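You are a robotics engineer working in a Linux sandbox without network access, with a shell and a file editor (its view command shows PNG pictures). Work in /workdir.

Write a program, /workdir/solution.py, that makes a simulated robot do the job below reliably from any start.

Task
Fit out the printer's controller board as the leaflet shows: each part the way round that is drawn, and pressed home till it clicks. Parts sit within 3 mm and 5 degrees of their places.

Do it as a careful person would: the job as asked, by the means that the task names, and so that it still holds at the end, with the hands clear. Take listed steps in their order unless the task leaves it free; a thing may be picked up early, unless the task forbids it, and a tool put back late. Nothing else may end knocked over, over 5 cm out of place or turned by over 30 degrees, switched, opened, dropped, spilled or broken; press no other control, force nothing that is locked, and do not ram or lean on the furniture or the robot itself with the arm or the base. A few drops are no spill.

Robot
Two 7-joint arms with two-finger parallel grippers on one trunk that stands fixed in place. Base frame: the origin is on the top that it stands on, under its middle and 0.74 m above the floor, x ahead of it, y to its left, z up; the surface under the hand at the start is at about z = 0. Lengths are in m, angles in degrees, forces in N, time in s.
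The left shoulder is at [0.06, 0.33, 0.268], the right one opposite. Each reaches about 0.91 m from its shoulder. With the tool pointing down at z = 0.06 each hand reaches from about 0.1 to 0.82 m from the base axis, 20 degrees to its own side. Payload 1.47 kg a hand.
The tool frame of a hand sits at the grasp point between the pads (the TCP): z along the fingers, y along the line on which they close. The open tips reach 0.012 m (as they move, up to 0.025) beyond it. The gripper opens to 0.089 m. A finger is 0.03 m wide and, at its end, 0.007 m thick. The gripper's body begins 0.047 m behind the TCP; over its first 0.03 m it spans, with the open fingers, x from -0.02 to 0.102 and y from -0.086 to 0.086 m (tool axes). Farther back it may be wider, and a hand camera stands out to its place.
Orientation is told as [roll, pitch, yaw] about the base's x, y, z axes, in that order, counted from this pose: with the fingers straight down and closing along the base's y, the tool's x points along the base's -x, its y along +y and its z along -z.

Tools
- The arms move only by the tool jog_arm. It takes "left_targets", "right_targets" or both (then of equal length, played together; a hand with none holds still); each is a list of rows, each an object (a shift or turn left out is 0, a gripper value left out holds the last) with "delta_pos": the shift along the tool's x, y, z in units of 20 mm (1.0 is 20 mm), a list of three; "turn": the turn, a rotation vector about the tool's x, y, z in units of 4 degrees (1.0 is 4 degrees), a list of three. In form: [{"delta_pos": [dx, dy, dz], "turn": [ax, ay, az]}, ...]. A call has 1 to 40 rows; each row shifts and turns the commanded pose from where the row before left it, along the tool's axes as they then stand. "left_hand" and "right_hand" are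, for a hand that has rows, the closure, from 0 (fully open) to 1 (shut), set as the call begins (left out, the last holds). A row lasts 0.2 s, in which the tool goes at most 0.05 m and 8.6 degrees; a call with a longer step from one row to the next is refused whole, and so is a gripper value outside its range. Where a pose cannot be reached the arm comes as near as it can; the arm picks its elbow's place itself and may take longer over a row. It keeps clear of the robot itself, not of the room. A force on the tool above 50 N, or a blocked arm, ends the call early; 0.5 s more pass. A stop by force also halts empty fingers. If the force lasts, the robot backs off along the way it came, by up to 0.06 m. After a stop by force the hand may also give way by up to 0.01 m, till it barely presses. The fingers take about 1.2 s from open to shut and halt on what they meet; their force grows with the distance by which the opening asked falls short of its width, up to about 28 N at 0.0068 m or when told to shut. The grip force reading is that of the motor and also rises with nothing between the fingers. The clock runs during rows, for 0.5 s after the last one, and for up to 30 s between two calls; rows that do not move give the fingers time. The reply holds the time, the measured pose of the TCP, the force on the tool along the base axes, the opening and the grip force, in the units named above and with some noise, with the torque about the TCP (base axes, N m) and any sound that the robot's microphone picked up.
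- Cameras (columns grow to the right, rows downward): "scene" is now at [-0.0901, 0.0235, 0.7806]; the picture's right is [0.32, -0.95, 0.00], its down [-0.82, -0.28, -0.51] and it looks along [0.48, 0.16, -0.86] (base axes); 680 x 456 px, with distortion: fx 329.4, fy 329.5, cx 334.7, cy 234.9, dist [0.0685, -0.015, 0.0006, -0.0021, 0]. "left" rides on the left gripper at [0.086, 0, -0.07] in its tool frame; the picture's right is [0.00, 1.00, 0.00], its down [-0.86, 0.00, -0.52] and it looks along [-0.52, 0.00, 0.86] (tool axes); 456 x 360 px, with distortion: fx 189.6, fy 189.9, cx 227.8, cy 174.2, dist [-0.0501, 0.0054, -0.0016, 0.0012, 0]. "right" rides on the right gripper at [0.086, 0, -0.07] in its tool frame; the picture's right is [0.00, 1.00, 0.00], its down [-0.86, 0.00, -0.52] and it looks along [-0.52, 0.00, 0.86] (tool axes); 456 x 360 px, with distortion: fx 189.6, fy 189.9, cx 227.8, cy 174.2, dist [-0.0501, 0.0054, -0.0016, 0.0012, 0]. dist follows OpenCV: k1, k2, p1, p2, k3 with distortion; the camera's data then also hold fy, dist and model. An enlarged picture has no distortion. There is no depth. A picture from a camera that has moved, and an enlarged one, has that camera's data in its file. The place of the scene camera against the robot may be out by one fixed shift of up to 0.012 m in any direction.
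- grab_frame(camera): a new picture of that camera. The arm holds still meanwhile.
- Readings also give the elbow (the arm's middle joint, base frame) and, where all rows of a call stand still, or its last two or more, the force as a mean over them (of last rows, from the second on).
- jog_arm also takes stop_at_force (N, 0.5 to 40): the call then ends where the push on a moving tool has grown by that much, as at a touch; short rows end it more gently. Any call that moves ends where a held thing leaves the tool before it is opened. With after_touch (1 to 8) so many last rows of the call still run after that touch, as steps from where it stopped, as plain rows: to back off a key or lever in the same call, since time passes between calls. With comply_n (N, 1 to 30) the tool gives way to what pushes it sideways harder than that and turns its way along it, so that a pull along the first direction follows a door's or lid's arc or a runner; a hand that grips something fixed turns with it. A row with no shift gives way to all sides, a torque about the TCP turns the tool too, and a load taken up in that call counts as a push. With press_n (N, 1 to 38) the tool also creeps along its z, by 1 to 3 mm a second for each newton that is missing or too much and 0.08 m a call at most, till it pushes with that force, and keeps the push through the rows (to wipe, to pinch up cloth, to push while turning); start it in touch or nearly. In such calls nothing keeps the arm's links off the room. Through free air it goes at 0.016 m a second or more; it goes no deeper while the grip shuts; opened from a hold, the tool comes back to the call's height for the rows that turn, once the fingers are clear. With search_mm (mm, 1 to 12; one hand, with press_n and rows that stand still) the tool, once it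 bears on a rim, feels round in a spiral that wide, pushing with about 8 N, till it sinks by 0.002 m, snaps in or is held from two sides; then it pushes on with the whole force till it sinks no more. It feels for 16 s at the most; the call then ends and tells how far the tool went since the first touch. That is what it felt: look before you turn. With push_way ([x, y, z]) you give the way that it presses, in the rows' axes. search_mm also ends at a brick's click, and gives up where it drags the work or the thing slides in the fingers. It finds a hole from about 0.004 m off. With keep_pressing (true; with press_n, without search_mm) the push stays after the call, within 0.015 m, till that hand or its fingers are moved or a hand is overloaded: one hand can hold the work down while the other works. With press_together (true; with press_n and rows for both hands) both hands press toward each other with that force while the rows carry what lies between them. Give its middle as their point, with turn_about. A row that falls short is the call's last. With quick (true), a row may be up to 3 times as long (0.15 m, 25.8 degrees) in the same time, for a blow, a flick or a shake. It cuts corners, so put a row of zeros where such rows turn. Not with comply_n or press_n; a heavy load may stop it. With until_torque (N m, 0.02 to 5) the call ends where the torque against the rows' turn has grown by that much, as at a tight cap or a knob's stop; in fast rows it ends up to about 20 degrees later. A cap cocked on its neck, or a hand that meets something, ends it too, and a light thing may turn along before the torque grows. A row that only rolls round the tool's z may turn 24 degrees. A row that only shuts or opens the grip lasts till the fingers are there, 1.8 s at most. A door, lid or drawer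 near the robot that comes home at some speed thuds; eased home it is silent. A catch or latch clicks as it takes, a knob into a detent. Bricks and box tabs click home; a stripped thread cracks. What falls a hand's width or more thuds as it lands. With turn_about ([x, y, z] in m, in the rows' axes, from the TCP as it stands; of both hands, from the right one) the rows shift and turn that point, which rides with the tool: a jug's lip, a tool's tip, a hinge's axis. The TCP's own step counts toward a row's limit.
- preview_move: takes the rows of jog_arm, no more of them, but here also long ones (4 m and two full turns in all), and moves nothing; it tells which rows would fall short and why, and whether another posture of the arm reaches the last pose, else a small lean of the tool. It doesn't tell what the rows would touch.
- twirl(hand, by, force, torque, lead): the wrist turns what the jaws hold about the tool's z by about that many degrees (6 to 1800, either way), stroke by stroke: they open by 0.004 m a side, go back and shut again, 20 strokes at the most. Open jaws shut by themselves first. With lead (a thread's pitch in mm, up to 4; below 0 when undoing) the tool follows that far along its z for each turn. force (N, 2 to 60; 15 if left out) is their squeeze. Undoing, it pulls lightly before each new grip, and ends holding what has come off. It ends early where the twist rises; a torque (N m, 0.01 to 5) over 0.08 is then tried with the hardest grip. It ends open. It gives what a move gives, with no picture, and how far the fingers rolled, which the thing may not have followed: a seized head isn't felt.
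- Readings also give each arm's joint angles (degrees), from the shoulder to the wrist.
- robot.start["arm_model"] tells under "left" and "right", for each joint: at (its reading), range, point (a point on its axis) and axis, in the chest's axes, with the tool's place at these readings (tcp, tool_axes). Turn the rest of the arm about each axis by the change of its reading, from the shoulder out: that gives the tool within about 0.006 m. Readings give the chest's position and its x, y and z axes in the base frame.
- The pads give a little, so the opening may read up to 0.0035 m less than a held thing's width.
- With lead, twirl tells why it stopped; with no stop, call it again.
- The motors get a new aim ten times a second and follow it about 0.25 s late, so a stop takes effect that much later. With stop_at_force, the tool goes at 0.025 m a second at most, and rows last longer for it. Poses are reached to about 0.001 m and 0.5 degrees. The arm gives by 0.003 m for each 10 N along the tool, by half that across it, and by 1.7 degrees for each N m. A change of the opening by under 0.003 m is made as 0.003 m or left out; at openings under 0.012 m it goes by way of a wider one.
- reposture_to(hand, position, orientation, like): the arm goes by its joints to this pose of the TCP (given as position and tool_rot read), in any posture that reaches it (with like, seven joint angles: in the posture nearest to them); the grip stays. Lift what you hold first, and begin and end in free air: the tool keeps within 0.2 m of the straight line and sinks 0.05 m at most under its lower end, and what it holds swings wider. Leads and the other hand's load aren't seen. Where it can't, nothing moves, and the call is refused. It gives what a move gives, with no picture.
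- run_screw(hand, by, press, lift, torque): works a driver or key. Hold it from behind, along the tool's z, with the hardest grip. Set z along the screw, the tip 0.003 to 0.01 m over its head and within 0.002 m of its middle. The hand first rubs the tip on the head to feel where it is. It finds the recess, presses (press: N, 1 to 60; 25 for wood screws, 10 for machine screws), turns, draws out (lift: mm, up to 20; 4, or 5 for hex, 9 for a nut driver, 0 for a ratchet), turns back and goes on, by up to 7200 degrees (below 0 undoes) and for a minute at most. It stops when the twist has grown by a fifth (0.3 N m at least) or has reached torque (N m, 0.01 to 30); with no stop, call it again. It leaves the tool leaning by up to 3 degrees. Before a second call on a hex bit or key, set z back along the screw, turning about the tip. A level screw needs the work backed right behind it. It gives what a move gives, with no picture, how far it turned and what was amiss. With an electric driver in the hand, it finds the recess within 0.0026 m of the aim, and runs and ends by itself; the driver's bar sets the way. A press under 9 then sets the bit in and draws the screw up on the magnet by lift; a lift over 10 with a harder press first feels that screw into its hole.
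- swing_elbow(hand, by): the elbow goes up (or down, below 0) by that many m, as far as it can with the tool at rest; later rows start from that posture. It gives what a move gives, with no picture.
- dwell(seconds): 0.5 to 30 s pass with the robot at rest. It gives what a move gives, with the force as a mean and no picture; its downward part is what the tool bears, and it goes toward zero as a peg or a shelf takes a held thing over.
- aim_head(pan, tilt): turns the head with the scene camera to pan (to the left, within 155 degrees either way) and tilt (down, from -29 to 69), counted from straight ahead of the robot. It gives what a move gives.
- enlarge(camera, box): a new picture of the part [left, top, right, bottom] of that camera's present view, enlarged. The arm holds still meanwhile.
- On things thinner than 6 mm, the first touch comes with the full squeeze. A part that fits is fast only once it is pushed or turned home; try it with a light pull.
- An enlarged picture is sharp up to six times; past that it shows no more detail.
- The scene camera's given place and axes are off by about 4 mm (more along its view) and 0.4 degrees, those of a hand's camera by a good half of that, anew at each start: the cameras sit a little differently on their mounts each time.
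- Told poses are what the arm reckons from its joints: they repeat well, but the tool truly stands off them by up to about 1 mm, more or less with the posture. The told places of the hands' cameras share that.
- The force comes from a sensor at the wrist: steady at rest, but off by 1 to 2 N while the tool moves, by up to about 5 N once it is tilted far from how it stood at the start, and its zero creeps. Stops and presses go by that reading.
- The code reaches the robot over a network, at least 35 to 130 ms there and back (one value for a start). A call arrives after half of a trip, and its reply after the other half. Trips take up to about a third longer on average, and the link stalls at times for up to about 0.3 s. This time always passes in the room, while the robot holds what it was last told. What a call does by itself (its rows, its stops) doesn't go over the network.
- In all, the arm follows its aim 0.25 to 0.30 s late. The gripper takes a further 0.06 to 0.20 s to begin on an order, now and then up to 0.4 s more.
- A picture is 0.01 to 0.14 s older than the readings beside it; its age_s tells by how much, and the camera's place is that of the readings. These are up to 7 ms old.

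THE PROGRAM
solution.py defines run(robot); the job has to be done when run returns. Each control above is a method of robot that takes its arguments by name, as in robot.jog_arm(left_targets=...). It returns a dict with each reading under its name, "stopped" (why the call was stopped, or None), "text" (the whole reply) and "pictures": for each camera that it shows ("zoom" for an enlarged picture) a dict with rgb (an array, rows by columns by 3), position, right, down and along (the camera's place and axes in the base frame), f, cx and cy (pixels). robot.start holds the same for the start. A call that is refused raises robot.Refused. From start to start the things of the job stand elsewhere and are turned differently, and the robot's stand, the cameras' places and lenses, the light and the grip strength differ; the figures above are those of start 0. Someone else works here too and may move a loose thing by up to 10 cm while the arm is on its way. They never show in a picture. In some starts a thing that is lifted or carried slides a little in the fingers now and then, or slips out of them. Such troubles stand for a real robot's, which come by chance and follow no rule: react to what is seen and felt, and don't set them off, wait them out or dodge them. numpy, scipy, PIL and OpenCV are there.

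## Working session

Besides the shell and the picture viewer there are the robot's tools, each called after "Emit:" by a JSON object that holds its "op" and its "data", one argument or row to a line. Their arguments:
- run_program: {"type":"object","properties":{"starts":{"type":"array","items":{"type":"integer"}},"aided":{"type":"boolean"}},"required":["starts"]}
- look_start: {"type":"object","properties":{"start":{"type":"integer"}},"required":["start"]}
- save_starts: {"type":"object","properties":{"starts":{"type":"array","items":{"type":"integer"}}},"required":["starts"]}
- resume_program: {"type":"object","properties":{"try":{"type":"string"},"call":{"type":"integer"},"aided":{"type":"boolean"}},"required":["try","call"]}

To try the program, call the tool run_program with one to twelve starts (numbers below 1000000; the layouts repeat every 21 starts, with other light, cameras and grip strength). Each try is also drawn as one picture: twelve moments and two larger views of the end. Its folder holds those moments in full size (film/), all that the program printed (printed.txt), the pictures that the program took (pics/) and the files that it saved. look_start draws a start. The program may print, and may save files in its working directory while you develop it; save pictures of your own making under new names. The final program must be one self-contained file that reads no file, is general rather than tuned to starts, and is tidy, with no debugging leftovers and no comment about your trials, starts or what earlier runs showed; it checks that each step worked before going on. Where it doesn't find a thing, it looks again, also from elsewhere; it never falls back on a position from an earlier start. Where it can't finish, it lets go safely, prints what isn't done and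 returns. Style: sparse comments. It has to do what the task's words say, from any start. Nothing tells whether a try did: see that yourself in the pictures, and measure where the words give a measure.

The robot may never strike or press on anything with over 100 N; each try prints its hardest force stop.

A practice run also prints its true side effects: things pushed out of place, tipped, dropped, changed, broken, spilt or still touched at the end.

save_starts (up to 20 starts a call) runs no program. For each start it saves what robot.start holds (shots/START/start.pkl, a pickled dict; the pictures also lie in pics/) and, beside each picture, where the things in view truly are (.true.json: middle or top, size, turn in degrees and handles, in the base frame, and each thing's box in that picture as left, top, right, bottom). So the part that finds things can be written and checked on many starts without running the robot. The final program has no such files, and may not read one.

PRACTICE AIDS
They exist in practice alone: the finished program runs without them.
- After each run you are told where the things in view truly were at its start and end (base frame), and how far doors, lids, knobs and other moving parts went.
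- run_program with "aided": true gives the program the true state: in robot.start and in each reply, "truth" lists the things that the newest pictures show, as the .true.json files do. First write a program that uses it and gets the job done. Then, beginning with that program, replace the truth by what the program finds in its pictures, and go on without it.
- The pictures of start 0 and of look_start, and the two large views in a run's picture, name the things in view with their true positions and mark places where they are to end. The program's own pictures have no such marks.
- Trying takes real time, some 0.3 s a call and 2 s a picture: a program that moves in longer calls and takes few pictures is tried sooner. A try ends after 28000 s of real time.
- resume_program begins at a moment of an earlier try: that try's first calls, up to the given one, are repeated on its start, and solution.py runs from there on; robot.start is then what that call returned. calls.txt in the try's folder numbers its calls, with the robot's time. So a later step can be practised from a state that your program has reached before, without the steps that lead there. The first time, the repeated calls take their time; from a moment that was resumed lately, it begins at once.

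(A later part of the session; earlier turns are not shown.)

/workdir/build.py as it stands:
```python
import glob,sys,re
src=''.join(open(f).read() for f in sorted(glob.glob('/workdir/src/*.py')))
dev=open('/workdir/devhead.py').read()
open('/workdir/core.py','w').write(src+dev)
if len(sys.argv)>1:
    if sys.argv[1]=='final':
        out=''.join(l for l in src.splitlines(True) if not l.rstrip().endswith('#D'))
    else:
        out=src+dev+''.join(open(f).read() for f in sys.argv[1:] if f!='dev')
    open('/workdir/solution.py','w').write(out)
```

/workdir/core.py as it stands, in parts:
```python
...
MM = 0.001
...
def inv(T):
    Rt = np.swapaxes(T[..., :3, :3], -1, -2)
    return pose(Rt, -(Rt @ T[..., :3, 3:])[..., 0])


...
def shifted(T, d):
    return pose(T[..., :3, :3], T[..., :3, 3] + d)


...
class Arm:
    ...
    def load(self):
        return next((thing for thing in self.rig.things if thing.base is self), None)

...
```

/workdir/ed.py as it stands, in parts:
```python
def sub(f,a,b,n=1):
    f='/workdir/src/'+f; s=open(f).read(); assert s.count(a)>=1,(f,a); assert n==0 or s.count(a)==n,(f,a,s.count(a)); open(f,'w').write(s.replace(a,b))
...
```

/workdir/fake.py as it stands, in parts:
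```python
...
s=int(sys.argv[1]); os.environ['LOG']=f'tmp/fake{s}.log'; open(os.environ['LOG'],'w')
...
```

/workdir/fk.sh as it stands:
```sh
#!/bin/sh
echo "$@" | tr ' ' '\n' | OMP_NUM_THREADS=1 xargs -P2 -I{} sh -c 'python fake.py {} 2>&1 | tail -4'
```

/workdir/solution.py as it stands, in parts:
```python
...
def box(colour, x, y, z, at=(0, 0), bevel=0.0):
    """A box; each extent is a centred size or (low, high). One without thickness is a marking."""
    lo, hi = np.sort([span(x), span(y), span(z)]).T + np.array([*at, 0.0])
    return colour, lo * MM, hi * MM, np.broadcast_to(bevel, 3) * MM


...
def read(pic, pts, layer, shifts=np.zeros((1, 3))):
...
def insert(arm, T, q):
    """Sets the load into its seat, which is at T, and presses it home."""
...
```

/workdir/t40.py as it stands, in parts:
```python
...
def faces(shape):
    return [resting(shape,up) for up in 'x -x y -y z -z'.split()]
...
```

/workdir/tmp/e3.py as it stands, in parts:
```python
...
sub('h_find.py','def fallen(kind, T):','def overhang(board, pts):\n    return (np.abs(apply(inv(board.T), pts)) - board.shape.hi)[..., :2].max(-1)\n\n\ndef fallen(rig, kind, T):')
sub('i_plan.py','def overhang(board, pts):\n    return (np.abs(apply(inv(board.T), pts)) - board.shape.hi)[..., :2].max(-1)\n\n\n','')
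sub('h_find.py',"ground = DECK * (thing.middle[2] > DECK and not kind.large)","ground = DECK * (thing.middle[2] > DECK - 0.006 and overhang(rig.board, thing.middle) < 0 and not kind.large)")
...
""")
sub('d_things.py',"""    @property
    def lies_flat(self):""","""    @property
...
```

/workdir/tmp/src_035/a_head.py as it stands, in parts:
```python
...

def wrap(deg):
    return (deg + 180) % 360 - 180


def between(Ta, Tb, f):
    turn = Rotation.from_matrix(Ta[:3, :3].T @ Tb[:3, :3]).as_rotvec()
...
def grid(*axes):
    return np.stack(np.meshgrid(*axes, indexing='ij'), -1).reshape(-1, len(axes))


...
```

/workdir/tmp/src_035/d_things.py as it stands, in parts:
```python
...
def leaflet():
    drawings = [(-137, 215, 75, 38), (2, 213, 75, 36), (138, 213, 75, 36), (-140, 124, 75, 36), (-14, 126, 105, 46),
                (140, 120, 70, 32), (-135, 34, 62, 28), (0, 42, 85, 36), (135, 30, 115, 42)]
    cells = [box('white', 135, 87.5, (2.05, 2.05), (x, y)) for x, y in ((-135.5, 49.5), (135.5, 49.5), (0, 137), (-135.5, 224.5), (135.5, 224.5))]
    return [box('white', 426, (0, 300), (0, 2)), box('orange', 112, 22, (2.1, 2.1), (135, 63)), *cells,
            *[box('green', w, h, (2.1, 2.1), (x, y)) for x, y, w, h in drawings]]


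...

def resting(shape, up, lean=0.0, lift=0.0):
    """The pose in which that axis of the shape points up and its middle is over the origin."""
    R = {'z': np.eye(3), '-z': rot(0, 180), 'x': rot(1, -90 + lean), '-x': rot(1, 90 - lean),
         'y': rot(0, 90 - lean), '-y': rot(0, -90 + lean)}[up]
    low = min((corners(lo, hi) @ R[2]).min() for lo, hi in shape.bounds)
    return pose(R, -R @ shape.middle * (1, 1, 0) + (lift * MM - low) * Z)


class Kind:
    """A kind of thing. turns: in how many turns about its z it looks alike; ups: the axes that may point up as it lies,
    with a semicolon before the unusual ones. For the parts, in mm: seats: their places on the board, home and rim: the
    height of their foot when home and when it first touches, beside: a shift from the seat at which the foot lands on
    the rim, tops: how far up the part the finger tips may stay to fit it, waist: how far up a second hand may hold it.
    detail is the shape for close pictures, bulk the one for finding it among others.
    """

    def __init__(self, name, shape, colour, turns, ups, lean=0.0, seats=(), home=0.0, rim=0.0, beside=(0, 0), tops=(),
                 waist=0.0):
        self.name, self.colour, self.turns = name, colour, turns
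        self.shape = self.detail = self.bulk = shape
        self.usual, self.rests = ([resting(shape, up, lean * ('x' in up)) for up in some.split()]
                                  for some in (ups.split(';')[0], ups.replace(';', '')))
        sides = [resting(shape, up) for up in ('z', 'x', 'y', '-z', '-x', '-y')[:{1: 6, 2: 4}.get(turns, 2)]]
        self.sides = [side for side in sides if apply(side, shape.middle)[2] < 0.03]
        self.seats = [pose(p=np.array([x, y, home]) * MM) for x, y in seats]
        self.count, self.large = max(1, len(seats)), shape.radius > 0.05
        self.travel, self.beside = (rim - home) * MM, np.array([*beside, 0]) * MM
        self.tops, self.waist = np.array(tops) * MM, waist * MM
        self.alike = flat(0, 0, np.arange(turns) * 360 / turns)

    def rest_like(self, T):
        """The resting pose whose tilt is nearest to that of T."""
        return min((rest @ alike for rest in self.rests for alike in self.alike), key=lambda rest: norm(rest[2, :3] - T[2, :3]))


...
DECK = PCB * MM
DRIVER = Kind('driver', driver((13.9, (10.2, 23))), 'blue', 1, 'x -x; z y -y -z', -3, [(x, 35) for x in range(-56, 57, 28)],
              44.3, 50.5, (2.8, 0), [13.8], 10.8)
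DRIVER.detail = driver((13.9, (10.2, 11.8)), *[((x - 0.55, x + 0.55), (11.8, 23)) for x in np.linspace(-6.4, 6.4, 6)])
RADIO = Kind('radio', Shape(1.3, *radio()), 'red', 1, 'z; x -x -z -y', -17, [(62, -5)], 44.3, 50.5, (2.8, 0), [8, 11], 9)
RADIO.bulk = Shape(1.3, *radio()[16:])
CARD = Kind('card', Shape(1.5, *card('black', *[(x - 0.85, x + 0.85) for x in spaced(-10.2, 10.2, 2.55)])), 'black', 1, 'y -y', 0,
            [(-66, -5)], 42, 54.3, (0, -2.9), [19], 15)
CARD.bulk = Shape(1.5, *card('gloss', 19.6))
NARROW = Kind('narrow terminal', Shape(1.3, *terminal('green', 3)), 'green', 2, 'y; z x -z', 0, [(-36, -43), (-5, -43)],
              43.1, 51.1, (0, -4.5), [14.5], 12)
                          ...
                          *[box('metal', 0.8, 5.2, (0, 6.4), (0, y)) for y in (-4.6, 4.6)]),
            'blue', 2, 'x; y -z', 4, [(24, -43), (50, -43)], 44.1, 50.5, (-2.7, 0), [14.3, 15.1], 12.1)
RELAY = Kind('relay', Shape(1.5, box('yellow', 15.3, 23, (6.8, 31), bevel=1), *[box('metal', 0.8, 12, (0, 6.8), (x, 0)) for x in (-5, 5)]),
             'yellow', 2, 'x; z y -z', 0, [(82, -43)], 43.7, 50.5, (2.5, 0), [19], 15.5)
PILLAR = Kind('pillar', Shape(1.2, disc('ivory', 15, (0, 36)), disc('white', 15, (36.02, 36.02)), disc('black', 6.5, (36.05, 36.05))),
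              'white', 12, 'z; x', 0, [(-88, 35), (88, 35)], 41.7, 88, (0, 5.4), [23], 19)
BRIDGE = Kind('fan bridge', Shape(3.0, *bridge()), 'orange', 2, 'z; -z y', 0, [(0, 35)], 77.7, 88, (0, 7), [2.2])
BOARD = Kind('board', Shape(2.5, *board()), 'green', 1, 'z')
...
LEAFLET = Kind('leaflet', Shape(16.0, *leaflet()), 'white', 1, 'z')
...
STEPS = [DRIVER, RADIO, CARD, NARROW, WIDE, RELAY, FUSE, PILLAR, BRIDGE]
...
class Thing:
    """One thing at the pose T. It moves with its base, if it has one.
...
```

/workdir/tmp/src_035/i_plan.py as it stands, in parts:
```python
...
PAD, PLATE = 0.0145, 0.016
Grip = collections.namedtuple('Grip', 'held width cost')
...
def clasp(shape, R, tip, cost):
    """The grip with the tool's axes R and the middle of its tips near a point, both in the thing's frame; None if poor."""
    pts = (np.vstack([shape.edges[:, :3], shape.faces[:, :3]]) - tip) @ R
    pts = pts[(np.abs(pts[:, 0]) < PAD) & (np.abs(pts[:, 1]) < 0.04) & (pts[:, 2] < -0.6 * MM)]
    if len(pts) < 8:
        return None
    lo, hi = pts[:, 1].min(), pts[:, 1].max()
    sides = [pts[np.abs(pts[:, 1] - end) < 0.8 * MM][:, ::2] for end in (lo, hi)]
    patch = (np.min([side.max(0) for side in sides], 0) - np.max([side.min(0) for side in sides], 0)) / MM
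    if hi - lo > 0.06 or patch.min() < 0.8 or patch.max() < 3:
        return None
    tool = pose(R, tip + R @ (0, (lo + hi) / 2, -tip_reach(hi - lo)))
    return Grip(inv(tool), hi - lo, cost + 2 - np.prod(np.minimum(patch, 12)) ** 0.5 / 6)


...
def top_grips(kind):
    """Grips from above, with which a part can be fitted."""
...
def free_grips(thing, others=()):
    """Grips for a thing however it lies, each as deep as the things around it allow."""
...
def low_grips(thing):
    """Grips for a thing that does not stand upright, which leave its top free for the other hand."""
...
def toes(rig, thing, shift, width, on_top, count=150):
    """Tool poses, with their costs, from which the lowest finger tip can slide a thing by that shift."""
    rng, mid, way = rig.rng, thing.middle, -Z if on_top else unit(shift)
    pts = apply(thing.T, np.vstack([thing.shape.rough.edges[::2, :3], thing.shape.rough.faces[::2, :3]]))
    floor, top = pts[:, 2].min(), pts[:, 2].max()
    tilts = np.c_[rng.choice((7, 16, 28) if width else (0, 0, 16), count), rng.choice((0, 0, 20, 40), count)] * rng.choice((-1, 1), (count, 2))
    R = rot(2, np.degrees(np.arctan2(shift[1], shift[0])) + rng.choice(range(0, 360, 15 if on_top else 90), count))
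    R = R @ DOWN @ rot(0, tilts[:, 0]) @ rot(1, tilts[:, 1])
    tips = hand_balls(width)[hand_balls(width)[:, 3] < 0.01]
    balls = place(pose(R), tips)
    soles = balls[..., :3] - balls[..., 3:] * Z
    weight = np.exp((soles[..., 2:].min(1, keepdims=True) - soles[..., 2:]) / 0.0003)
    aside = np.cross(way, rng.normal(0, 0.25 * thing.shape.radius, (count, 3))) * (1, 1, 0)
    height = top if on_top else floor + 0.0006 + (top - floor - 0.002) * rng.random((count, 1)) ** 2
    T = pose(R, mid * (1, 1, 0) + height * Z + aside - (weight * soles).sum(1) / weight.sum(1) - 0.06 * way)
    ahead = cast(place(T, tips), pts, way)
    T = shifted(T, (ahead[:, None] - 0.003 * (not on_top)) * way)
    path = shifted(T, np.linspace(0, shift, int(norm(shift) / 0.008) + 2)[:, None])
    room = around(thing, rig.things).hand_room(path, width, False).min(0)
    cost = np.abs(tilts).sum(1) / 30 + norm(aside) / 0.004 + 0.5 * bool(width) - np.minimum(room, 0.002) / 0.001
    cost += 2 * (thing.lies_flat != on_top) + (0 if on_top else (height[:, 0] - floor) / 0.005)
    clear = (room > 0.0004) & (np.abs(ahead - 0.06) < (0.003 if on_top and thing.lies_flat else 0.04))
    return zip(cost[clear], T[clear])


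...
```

```bash
cd /workdir; cat > t93.py <<'E'
from dv import *
import sys
out={}
for k in STEPS:
    out[k.name,'top']=[(g.held.round(4).tolist(),round(g.width,4),round(g.cost,2)) for g in top_grips(k)]
    for i,r in enumerate(k.rests):
        out[k.name,'rest',i]=r.round(4).tolist()
        out[k.name,'low',i]=[(g.held.round(4).tolist(),round(g.width,4),round(g.cost,2)) for g in low_grips(Thing(k,r))]
        out[k.name,'free',i]=[(round(g.width*1000,1),round(g.cost,2)) for g in free_grips(Thing(k,shifted(r,0.4*X)))]
pickle.dump(out,open(sys.argv[1],'wb'))
if len(sys.argv)>2:
    old=pickle.load(open(sys.argv[2],'rb'))
    for key in out:
        if out[key]!=old[key]:
            if key[1]=='free':
                print(key,len(old[key]),len(out[key]),'changed',len(set(out[key])-set(old[key])), sorted({w for w,c in set(out[key])-set(old[key])}))
            elif key[1]=='rest': print(key,out[key],old[key])
            else: print(key,[g[1:] for g in old[key]],[g[1:] for g in out[key]])
E
OMP_NUM_THREADS=1 python t93.py tmp/g_old.pkl
cat > tmp/e171.py <<'E'
from ed import *
sub('i_plan.py',"""    pts = pts[(np.abs(pts[:, 0]) < PAD) & (np.abs(pts[:, 1]) < 0.04) & (pts[:, 2] < -0.6 * MM)]
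""","""    near = pts[(np.abs(pts[:, 0]) < PLATE + MM) & (np.abs(pts[:, 1]) < 0.04) & (pts[:, 2] < 0.3 * MM)]
    pts = near[(np.abs(near[:, 0]) < PAD) & (near[:, 2] < -0.6 * MM)]
""")
sub('i_plan.py',"""    return Grip(inv(tool), hi - lo, cost + 2 - np.prod(np.minimum(patch, 12)) ** 0.5 / 6)
""","""    unsure = np.ptp(near[:, 1]) > hi - lo + 2 * MM
    return Grip(inv(tool), hi - lo, cost + 2 - np.prod(np.minimum(patch, 12)) ** 0.5 / 6 + 4 * unsure)
""")
sub('d_things.py','''def resting(shape, up, lean=0.0, lift=0.0):
    """The pose in which that axis of the shape points up and its middle is over the origin."""
    R = {''','''def resting(shape, up, lean=0):
    """The pose in which that axis of the shape points up, but for a lean, and its middle is over the origin."""
    lean = float(lean)
    R = {''')
sub('d_things.py',"+ (lift * MM - low) * Z)","- low * Z)")
sub('d_things.py',"""the axes that may point up as it lies,
    with a semicolon before the unusual ones. For the parts, in mm: seats: their places on the board, home and rim: the
    height of their foot when home and when it first touches, beside: a shift from the seat at which the foot lands on
    the rim, tops: how far up the part the finger tips may stay to fit it, waist: how far up a second hand may hold it.
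    detail is the shape for close pictures, bulk the one for finding it among others.
""","""the axes that may point up as it lies,
    with any lean after a slash and the unusual ones after a semicolon. For the parts, in mm: seats: their places on the
    board; home and rim: the height of their foot when home and when it first touches; beside: a shift from the seat at
    which the foot lands on the rim; tops: how far up the part the finger tips may stay to fit it; waist: how far up a
    second hand may hold it. detail is the shape for close pictures, bulk the one for finding it among others.
""")
sub('d_things.py',"""ups, lean=0.0, seats=(), home=0.0, rim=0.0, beside=(0, 0), tops=(),
                 waist=0.0):""","""ups, seats=(), home=0.0, rim=0.0, beside=(0, 0), tops=(), waist=0.0):""")
sub('d_things.py',"resting(shape, up, lean * ('x' in up)) for up","resting(shape, *up.split('/')) for up")
sub('d_things.py',"'x -x; z y -y -z', -3,","'x/-3 -x/-3; z y/-29 -y -z',")
sub('d_things.py',"'z; x -x -z -y', -17,","'z; x/-17 -x/-17 -z -y',")
sub('d_things.py',"'y -y', 0,","'y -y',")
sub('d_things.py',"'y; z x -z', 0,","'y; z x -z',",2)
sub('d_things.py',"'x; y -z', 4,","'x/4; y -z',")
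sub('d_things.py',"'x; z y -z', 0,","'x; z y -z',")
sub('d_things.py',"'z; x', 0,","'z; x',")
sub('d_things.py',"'z; -z y', 0,","'z; -z y',")
E
PYTHONPATH=$PYTHONPATH:. python tmp/e171.py; python build.py; OMP_NUM_THREADS=1 python t93.py tmp/g_new.pkl tmp/g_old.pkl; grep -n "resting(" src/*.py
```

```text
('driver', 'free', 0) 128 128 changed 3 [np.float64(10.2), np.float64(13.0)]
('driver', 'free', 1) 128 128 changed 3 [np.float64(10.2), np.float64(13.0)]
('driver', 'free', 2) 154 154 changed 1 [np.float64(13.0)]
('driver', 'rest', 3) [[1.0, 0.0, 0.0, 0.0], [0.0, -0.4848, -0.8746, 0.0101], [0.0, 0.8746, -0.4848, 0.0139], [0.0, 0.0, 0.0, 1.0]] [[1.0, 0.0, 0.0, 0.0], [0.0, 0.0, -1.0, 0.0115], [0.0, 1.0, 0.0, 0.0102], [0.0, 0.0, 0.0, 1.0]]
('driver', 'low', 3) [(np.float64(0.0152), np.float64(1.12)), (np.float64(0.0152), np.float64(1.12))] []
('driver', 'free', 3) 165 130 changed 48 [np.float64(13.6), np.float64(13.9), np.float64(15.2), np.float64(23.0)]
('driver', 'free', 4) 148 148 changed 1 [np.float64(10.2)]
('radio', 'free', 1) 119 119 changed 5 [np.float64(1.6), np.float64(10.2), np.float64(14.9), np.float64(18.7), np.float64(20.3)]
('radio', 'free', 2) 119 119 changed 5 [np.float64(1.6), np.float64(10.2), np.float64(14.9), np.float64(18.7), np.float64(20.3)]
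('radio', 'free', 4) 150 150 changed 3 [np.float64(10.2), np.float64(14.6)]
('narrow terminal', 'free', 0) 129 129 changed 3 [np.float64(13.9), np.float64(14.1)]
('narrow terminal', 'free', 2) 130 130 changed 2 [np.float64(8.0), np.float64(14.7)]
('narrow terminal', 'free', 3) 142 142 changed 2 [np.float64(14.1)]
('wide terminal', 'free', 0) 139 139 changed 3 [np.float64(29.2)]
('wide terminal', 'free', 2) 156 156 changed 1 [np.float64(8.0)]
('fuse', 'free', 0) 56 56 changed 3 [np.float64(12.2), np.float64(14.4)]
('fuse', 'free', 1) 122 122 changed 2 [np.float64(0.8)]
('fuse', 'free', 2) 132 132 changed 2 [np.float64(0.8), np.float64(14.4)]
('pillar', 'free', 0) 471 471 changed 1 [np.float64(12.3)]
('fan bridge', 'free', 0) 132 132 changed 9 [np.float64(28.7), np.float64(37.5), np.float64(39.7)]
('fan bridge', 'free', 1) 92 92 changed 1 [np.float64(57.1)]
('fan bridge', 'free', 2) 102 102 changed 2 [np.float64(37.5), np.float64(39.7)]
src/d_things.py:73:def resting(shape, up, lean=0):
src/d_things.py:93:        self.usual, self.rests = ([resting(shape, *up.split('/')) for up in some.split()]
src/d_things.py:95:        sides = [resting(shape, up) for up in ('z', 'x', 'y', '-z', '-x', '-y')[:{1: 6, 2: 4}.get(turns, 2)]]
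```

```bash
cd /workdir; time timeout 550 ./fk.sh 0 3 7 14 19 20
```

```text
3 driv 44/1 driv 46/1 driv 52/1 driv 54/1 driv 83/2 radi 32/0 card 37/0 narr 49/1 narr 46/1 wide 78/2 rela 52/2 fuse 50/3 fuse 53/1 pill 37/1 pill 30/1 fan  33/1 T 779 lay 2 trouble 0 follow 0 zmax 0.27 bent 1
0 driv 50/1 driv 50/1 driv 51/1 driv 77/2 driv 80/2 radi 38/1 card 53/1 narr 50/1 narr 50/1 wide 49/2 rela 41/1 fuse 48/2 fuse 85/3 pill 35/2 pill 49/3 fan  39/1 T 853 lay 4 trouble 1 follow 3 zmax 0.30 bent 14
7 driv 45/2 driv 45/1 driv 51/1 driv 53/1 driv 54/1 radi 26/0 card 38/0 narr 46/1 narr 72/2 wide 71/2 rela 50/1 fuse 51/1 fuse 68/3 pill 43/2 pill 32/1 fan  33/0 T 779 lay 3 trouble 0 follow 0 zmax 0.24 bent 0
14 driv 45/1 driv 52/1 driv 52/1 driv 55/1 driv 77/2 radi 33/0 card 33/0 narr 50/1 narr 51/1 wide 55/1 rela 55/2 fuse 50/2 fuse 79/3 pill 35/6 pill 33/5 fan  36/0 T 795 lay 2 trouble 0 follow 0 zmax 0.22 bent 0
  File "/workdir/dv.py", line 48, in __init__
    def __init__(self,s): self.start=pickle.load(open(f'shots/{s%21}/start.pkl','rb'))
                                                 ~~~~^^^^^^^^^^^^^^^^^^^^^^^^^^^^^^^^
FileNotFoundError: [Errno 2] No such file or directory: 'shots/20/start.pkl'
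19 driv 46/1 driv 72/2 driv 49/1 driv 51/1 driv 51/1 radi 34/1 card 31/0 narr 52/1 narr 49/1 wide 79/2 rela 51/1 fuse 80/4 fuse 74/3 pill 31/1 pill 36/2 fan  31/0 T 823 lay 4 trouble 0 follow 0 zmax 0.22 bent 0
real	1m5.517s
user	1m56.705s
sys	0m1.913s
```

```bash
cd /workdir; cp -r src tmp/src_036pre; python build.py final; python -m py_compile solution.py && echo ok; wc solution.py; grep -n "note(\|keep(\|show(\|_D\b\|time\.\|trace(\|diff(\|bare(\|pickle\|open(\|#D" solution.py; grep -n "#" solution.py; python -m pyflakes solution.py 2>&1 | head; awk 'length>140{print FILENAME": "FNR": "length}' solution.py
```

```text
ok
  2571  17191 128222 solution.py
14:# ---------------------------------------------------------------- geometry
89:# ---------------------------------------------------------------- arm kinematics
170:# ---------------------------------------------------------------- shapes (given in mm)
288:# ---------------------------------------------------------------- the things of the job
491:# ---------------------------------------------------------------- vision
871:# ---------------------------------------------------------------- clearance
873:# Balls (x, y, z, radius) that cover each link of the left arm, in the link's axes; the right arm is its mirror image.
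929:        # The finger tips may come down to the board's face.
982:        # The robot keeps a hand off the arms' columns as if it were wide open.
1086:# ---------------------------------------------------------------- the robot
1102:# A computation that comes up empty counts as a trouble, too.
1170:        # The robot keeps its arms well off each other's shoulder.
1351:        # The fingers' rounded edges make them look nearer than they are.
1440:# ---------------------------------------------------------------- finding things
1635:# ---------------------------------------------------------------- planning
1997:# ---------------------------------------------------------------- close looks
2122:# ---------------------------------------------------------------- handling
2301:# ---------------------------------------------------------------- fitting
2481:# ---------------------------------------------------------------- the job
python3.13: No module named pyflakes
solution.py: 349: 146
solution.py: 1842: 143
```

```bash
cd /workdir; cat > tmp/unused.py <<'E'
import ast,collections
src=open('solution.py').read(); t=ast.parse(src)
loads=collections.Counter(); 
for n in ast.walk(t):
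    if isinstance(n,ast.Name) and isinstance(n.ctx,ast.Load): loads[n.id]+=1
    if isinstance(n,ast.Attribute) and isinstance(n.ctx,ast.Load): loads[n.attr]+=1
for n in ast.walk(t):
    if isinstance(n,(ast.FunctionDef,ast.ClassDef)) and not loads[n.name] and not n.name.startswith('__'): print('unused def',n.name)
    if isinstance(n,ast.Attribute) and isinstance(n.ctx,ast.Store) and not loads[n.attr]: print('unused attr',n.attr)
for n in t.body:
    if isinstance(n,ast.Assign):
        for m in ast.walk(n):
            if isinstance(m,ast.Name) and isinstance(m.ctx,ast.Store) and not loads[m.id]: print('unused global',m.id)
import builtins
glob={m.id for n in t.body if isinstance(n,ast.Assign) for m in ast.walk(n) if isinstance(m,ast.Name) and isinstance(m.ctx,ast.Store)}|{n.name for n in t.body if isinstance(n,(ast.FunctionDef,ast.ClassDef))}|{a.name for n in t.body if isinstance(n,(ast.Import,ast.ImportFrom)) for a in n.names}|{'np'}|set(dir(builtins))
def funcs(n):
    for m in n.body:
        if isinstance(m,ast.FunctionDef): yield m
        elif isinstance(m,ast.ClassDef): yield from funcs(m)
for f in funcs(t):
    st={m.id for m in ast.walk(f) if isinstance(m,ast.Name) and isinstance(m.ctx,ast.Store)}|{m.arg for m in ast.walk(f) if isinstance(m,ast.arg)}|{m.name for m in ast.walk(f) if isinstance(m,(ast.FunctionDef,ast.ExceptHandler)) and m is not f}
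    ld={m.id for m in ast.walk(f) if isinstance(m,ast.Name) and isinstance(m.ctx,ast.Load)}
    for v in st-ld-{'_',None}: print('unused local',f.name,v)
    for v in ld-st-glob: print('UNDEFINED',f.name,v)
E
python tmp/unused.py
```

```text
unused def wrap
```

```bash
cd /workdir; sed -n '349p;1842p' solution.py; cat > tmp/e172.py <<'E'
from ed import *
sub('a_head.py','''def wrap(deg):
    return (deg + 180) % 360 - 180


''','')
sub('d_things.py',"""    cells = [box('white', 135, 87.5, (2.05, 2.05), (x, y)) for x, y in ((-135.5, 49.5), (135.5, 49.5), (0, 137), (-135.5, 224.5), (135.5, 224.5))]
""","""    cells = [box('white', 135, 87.5, (2.05, 2.05), at) for at in ((0, 137), *grid((-135.5, 135.5), (49.5, 224.5)))]
""")
sub('i_plan.py',"""    tilts = np.c_[rng.choice((7, 16, 28) if width else (0, 0, 16), count), rng.choice((0, 0, 20, 40), count)] * rng.choice((-1, 1), (count, 2))
""","""    tilts = np.c_[rng.choice((7, 16, 28) if width else (0, 0, 16), count), rng.choice((0, 0, 20, 40), count)]
    tilts *= rng.choice((-1, 1), (count, 2))
""")
open('/workdir/devhead.py','a').write("def wrap(deg): return (deg + 180) % 360 - 180\n")
E
PYTHONPATH=$PYTHONPATH:. python tmp/e172.py; python build.py final; python tmp/unused.py; OMP_NUM_THREADS=1 python -c "
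import solution as s, importlib.util, numpy as np, sys
sys.path.insert(0,'tmp'); import solution_035 as o
a,b=s.LEAFLET.shape,o.LEAFLET.shape
print(a.edges.shape,b.edges.shape,np.allclose(np.sort(a.edges[:,:3],0),np.sort(b.edges[:,:3],0)), np.allclose(np.sort(a.faces[:,:3],0),np.sort(b.faces[:,:3],0)))
"; timeout 300 ./fk.sh 5 12; cp -r src tmp/src_036; cp solution.py tmp/solution_036.py; sed -n 352,402p solution.py
```

```text
    cells = [box('white', 135, 87.5, (2.05, 2.05), (x, y)) for x, y in ((-135.5, 49.5), (135.5, 49.5), (0, 137), (-135.5, 224.5), (135.5, 224.5))]
    tilts = np.c_[rng.choice((7, 16, 28) if width else (0, 0, 16), count), rng.choice((0, 0, 20, 40), count)] * rng.choice((-1, 1), (count, 2))
(464, 15) (464, 15) True True
12 driv 46/1 driv 48/1 driv 87/3 driv 76/2 driv 73/2 radi 32/1 card 44/0 narr 43/1 narr 64/2 wide 76/2 rela 45/1 fuse 46/1 fuse 80/3 pill 31/1 pill 36/1 fan  31/0 T 862 lay 6 trouble 0 follow 0 zmax 0.23 bent 1
5 driv 46/1 driv 45/1 driv 52/1 driv 51/1 driv 51/1 radi 28/0 card 38/0 narr 46/1 narr 53/1 wide 51/1 rela 57/1 fuse 53/2 fuse 54/1 pill 37/9 pill 37/6 fan  36/0 T 740 lay 0 trouble 0 follow 0 zmax 0.23 bent 0


def resting(shape, up, lean=0):
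    """The pose in which that axis of the shape points up, but for a lean, and its middle is over the origin."""
    lean = float(lean)
    R = {'z': np.eye(3), '-z': rot(0, 180), 'x': rot(1, -90 + lean), '-x': rot(1, 90 - lean),
         'y': rot(0, 90 - lean), '-y': rot(0, -90 + lean)}[up]
    low = min((corners(lo, hi) @ R[2]).min() for lo, hi in shape.bounds)
    return pose(R, -R @ shape.middle * (1, 1, 0) - low * Z)


class Kind:
    """A kind of thing. turns: in how many turns about its z it looks alike; ups: the axes that may point up as it lies,
    with any lean after a slash and the unusual ones after a semicolon. For the parts, in mm: seats: their places on the
    board; home and rim: the height of their foot when home and when it first touches; beside: a shift from the seat at
    which the foot lands on the rim; tops: how far up the part the finger tips may stay to fit it; waist: how far up a
    second hand may hold it. detail is the shape for close pictures, bulk the one for finding it among others.
    """

    def __init__(self, name, shape, colour, turns, ups, seats=(), home=0.0, rim=0.0, beside=(0, 0), tops=(), waist=0.0):
        self.name, self.colour, self.turns = name, colour, turns
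        self.shape = self.detail = self.bulk = shape
        self.usual, self.rests = ([resting(shape, *up.split('/')) for up in some.split()]
                                  for some in (ups.split(';')[0], ups.replace(';', '')))
        sides = [resting(shape, up) for up in ('z', 'x', 'y', '-z', '-x', '-y')[:{1: 6, 2: 4}.get(turns, 2)]]
        self.sides = [side for side in sides if apply(side, shape.middle)[2] < 0.03]
        self.seats = [pose(p=np.array([x, y, home]) * MM) for x, y in seats]
        self.count, self.large = max(1, len(seats)), shape.radius > 0.05
        self.travel, self.beside = (rim - home) * MM, np.array([*beside, 0]) * MM
        self.tops, self.waist = np.array(tops) * MM, waist * MM
        self.alike = flat(0, 0, np.arange(turns) * 360 / turns)

    def rest_like(self, T):
        """The resting pose whose tilt is nearest to that of T."""
        return min((rest @ alike for rest in self.rests for alike in self.alike), key=lambda rest: norm(rest[2, :3] - T[2, :3]))


PCB = 41.4
DECK = PCB * MM
DRIVER = Kind('driver', driver((13.9, (10.2, 23))), 'blue', 1, 'x/-3 -x/-3; z y/-29 -y -z', [(x, 35) for x in range(-56, 57, 28)],
              44.3, 50.5, (2.8, 0), [13.8], 10.8)
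DRIVER.detail = driver((13.9, (10.2, 11.8)), *[((x - 0.55, x + 0.55), (11.8, 23)) for x in np.linspace(-6.4, 6.4, 6)])
RADIO = Kind('radio', Shape(1.3, *radio()), 'red', 1, 'z; x/-17 -x/-17 -z -y', [(62, -5)], 44.3, 50.5, (2.8, 0), [8, 11], 9)
RADIO.bulk = Shape(1.3, *radio()[16:])
CARD = Kind('card', Shape(1.5, *card('black', *[(x - 0.85, x + 0.85) for x in spaced(-10.2, 10.2, 2.55)])), 'black', 1, 'y -y',
            [(-66, -5)], 42, 54.3, (0, -2.9), [19], 15)
CARD.bulk = Shape(1.5, *card('gloss', 19.6))
NARROW = Kind('narrow terminal', Shape(1.3, *terminal('green', 3)), 'green', 2, 'y; z x -z', [(-36, -43), (-5, -43)],
              43.1, 51.1, (0, -4.5), [14.5], 12)
WIDE = Kind('wide terminal', Shape(1.5, *terminal('orange', 6)), 'orange', 2, 'y; z x -z', [(-76, -43)],
            43.1, 51.1, (0, -4.5), [14.5], 12)
```

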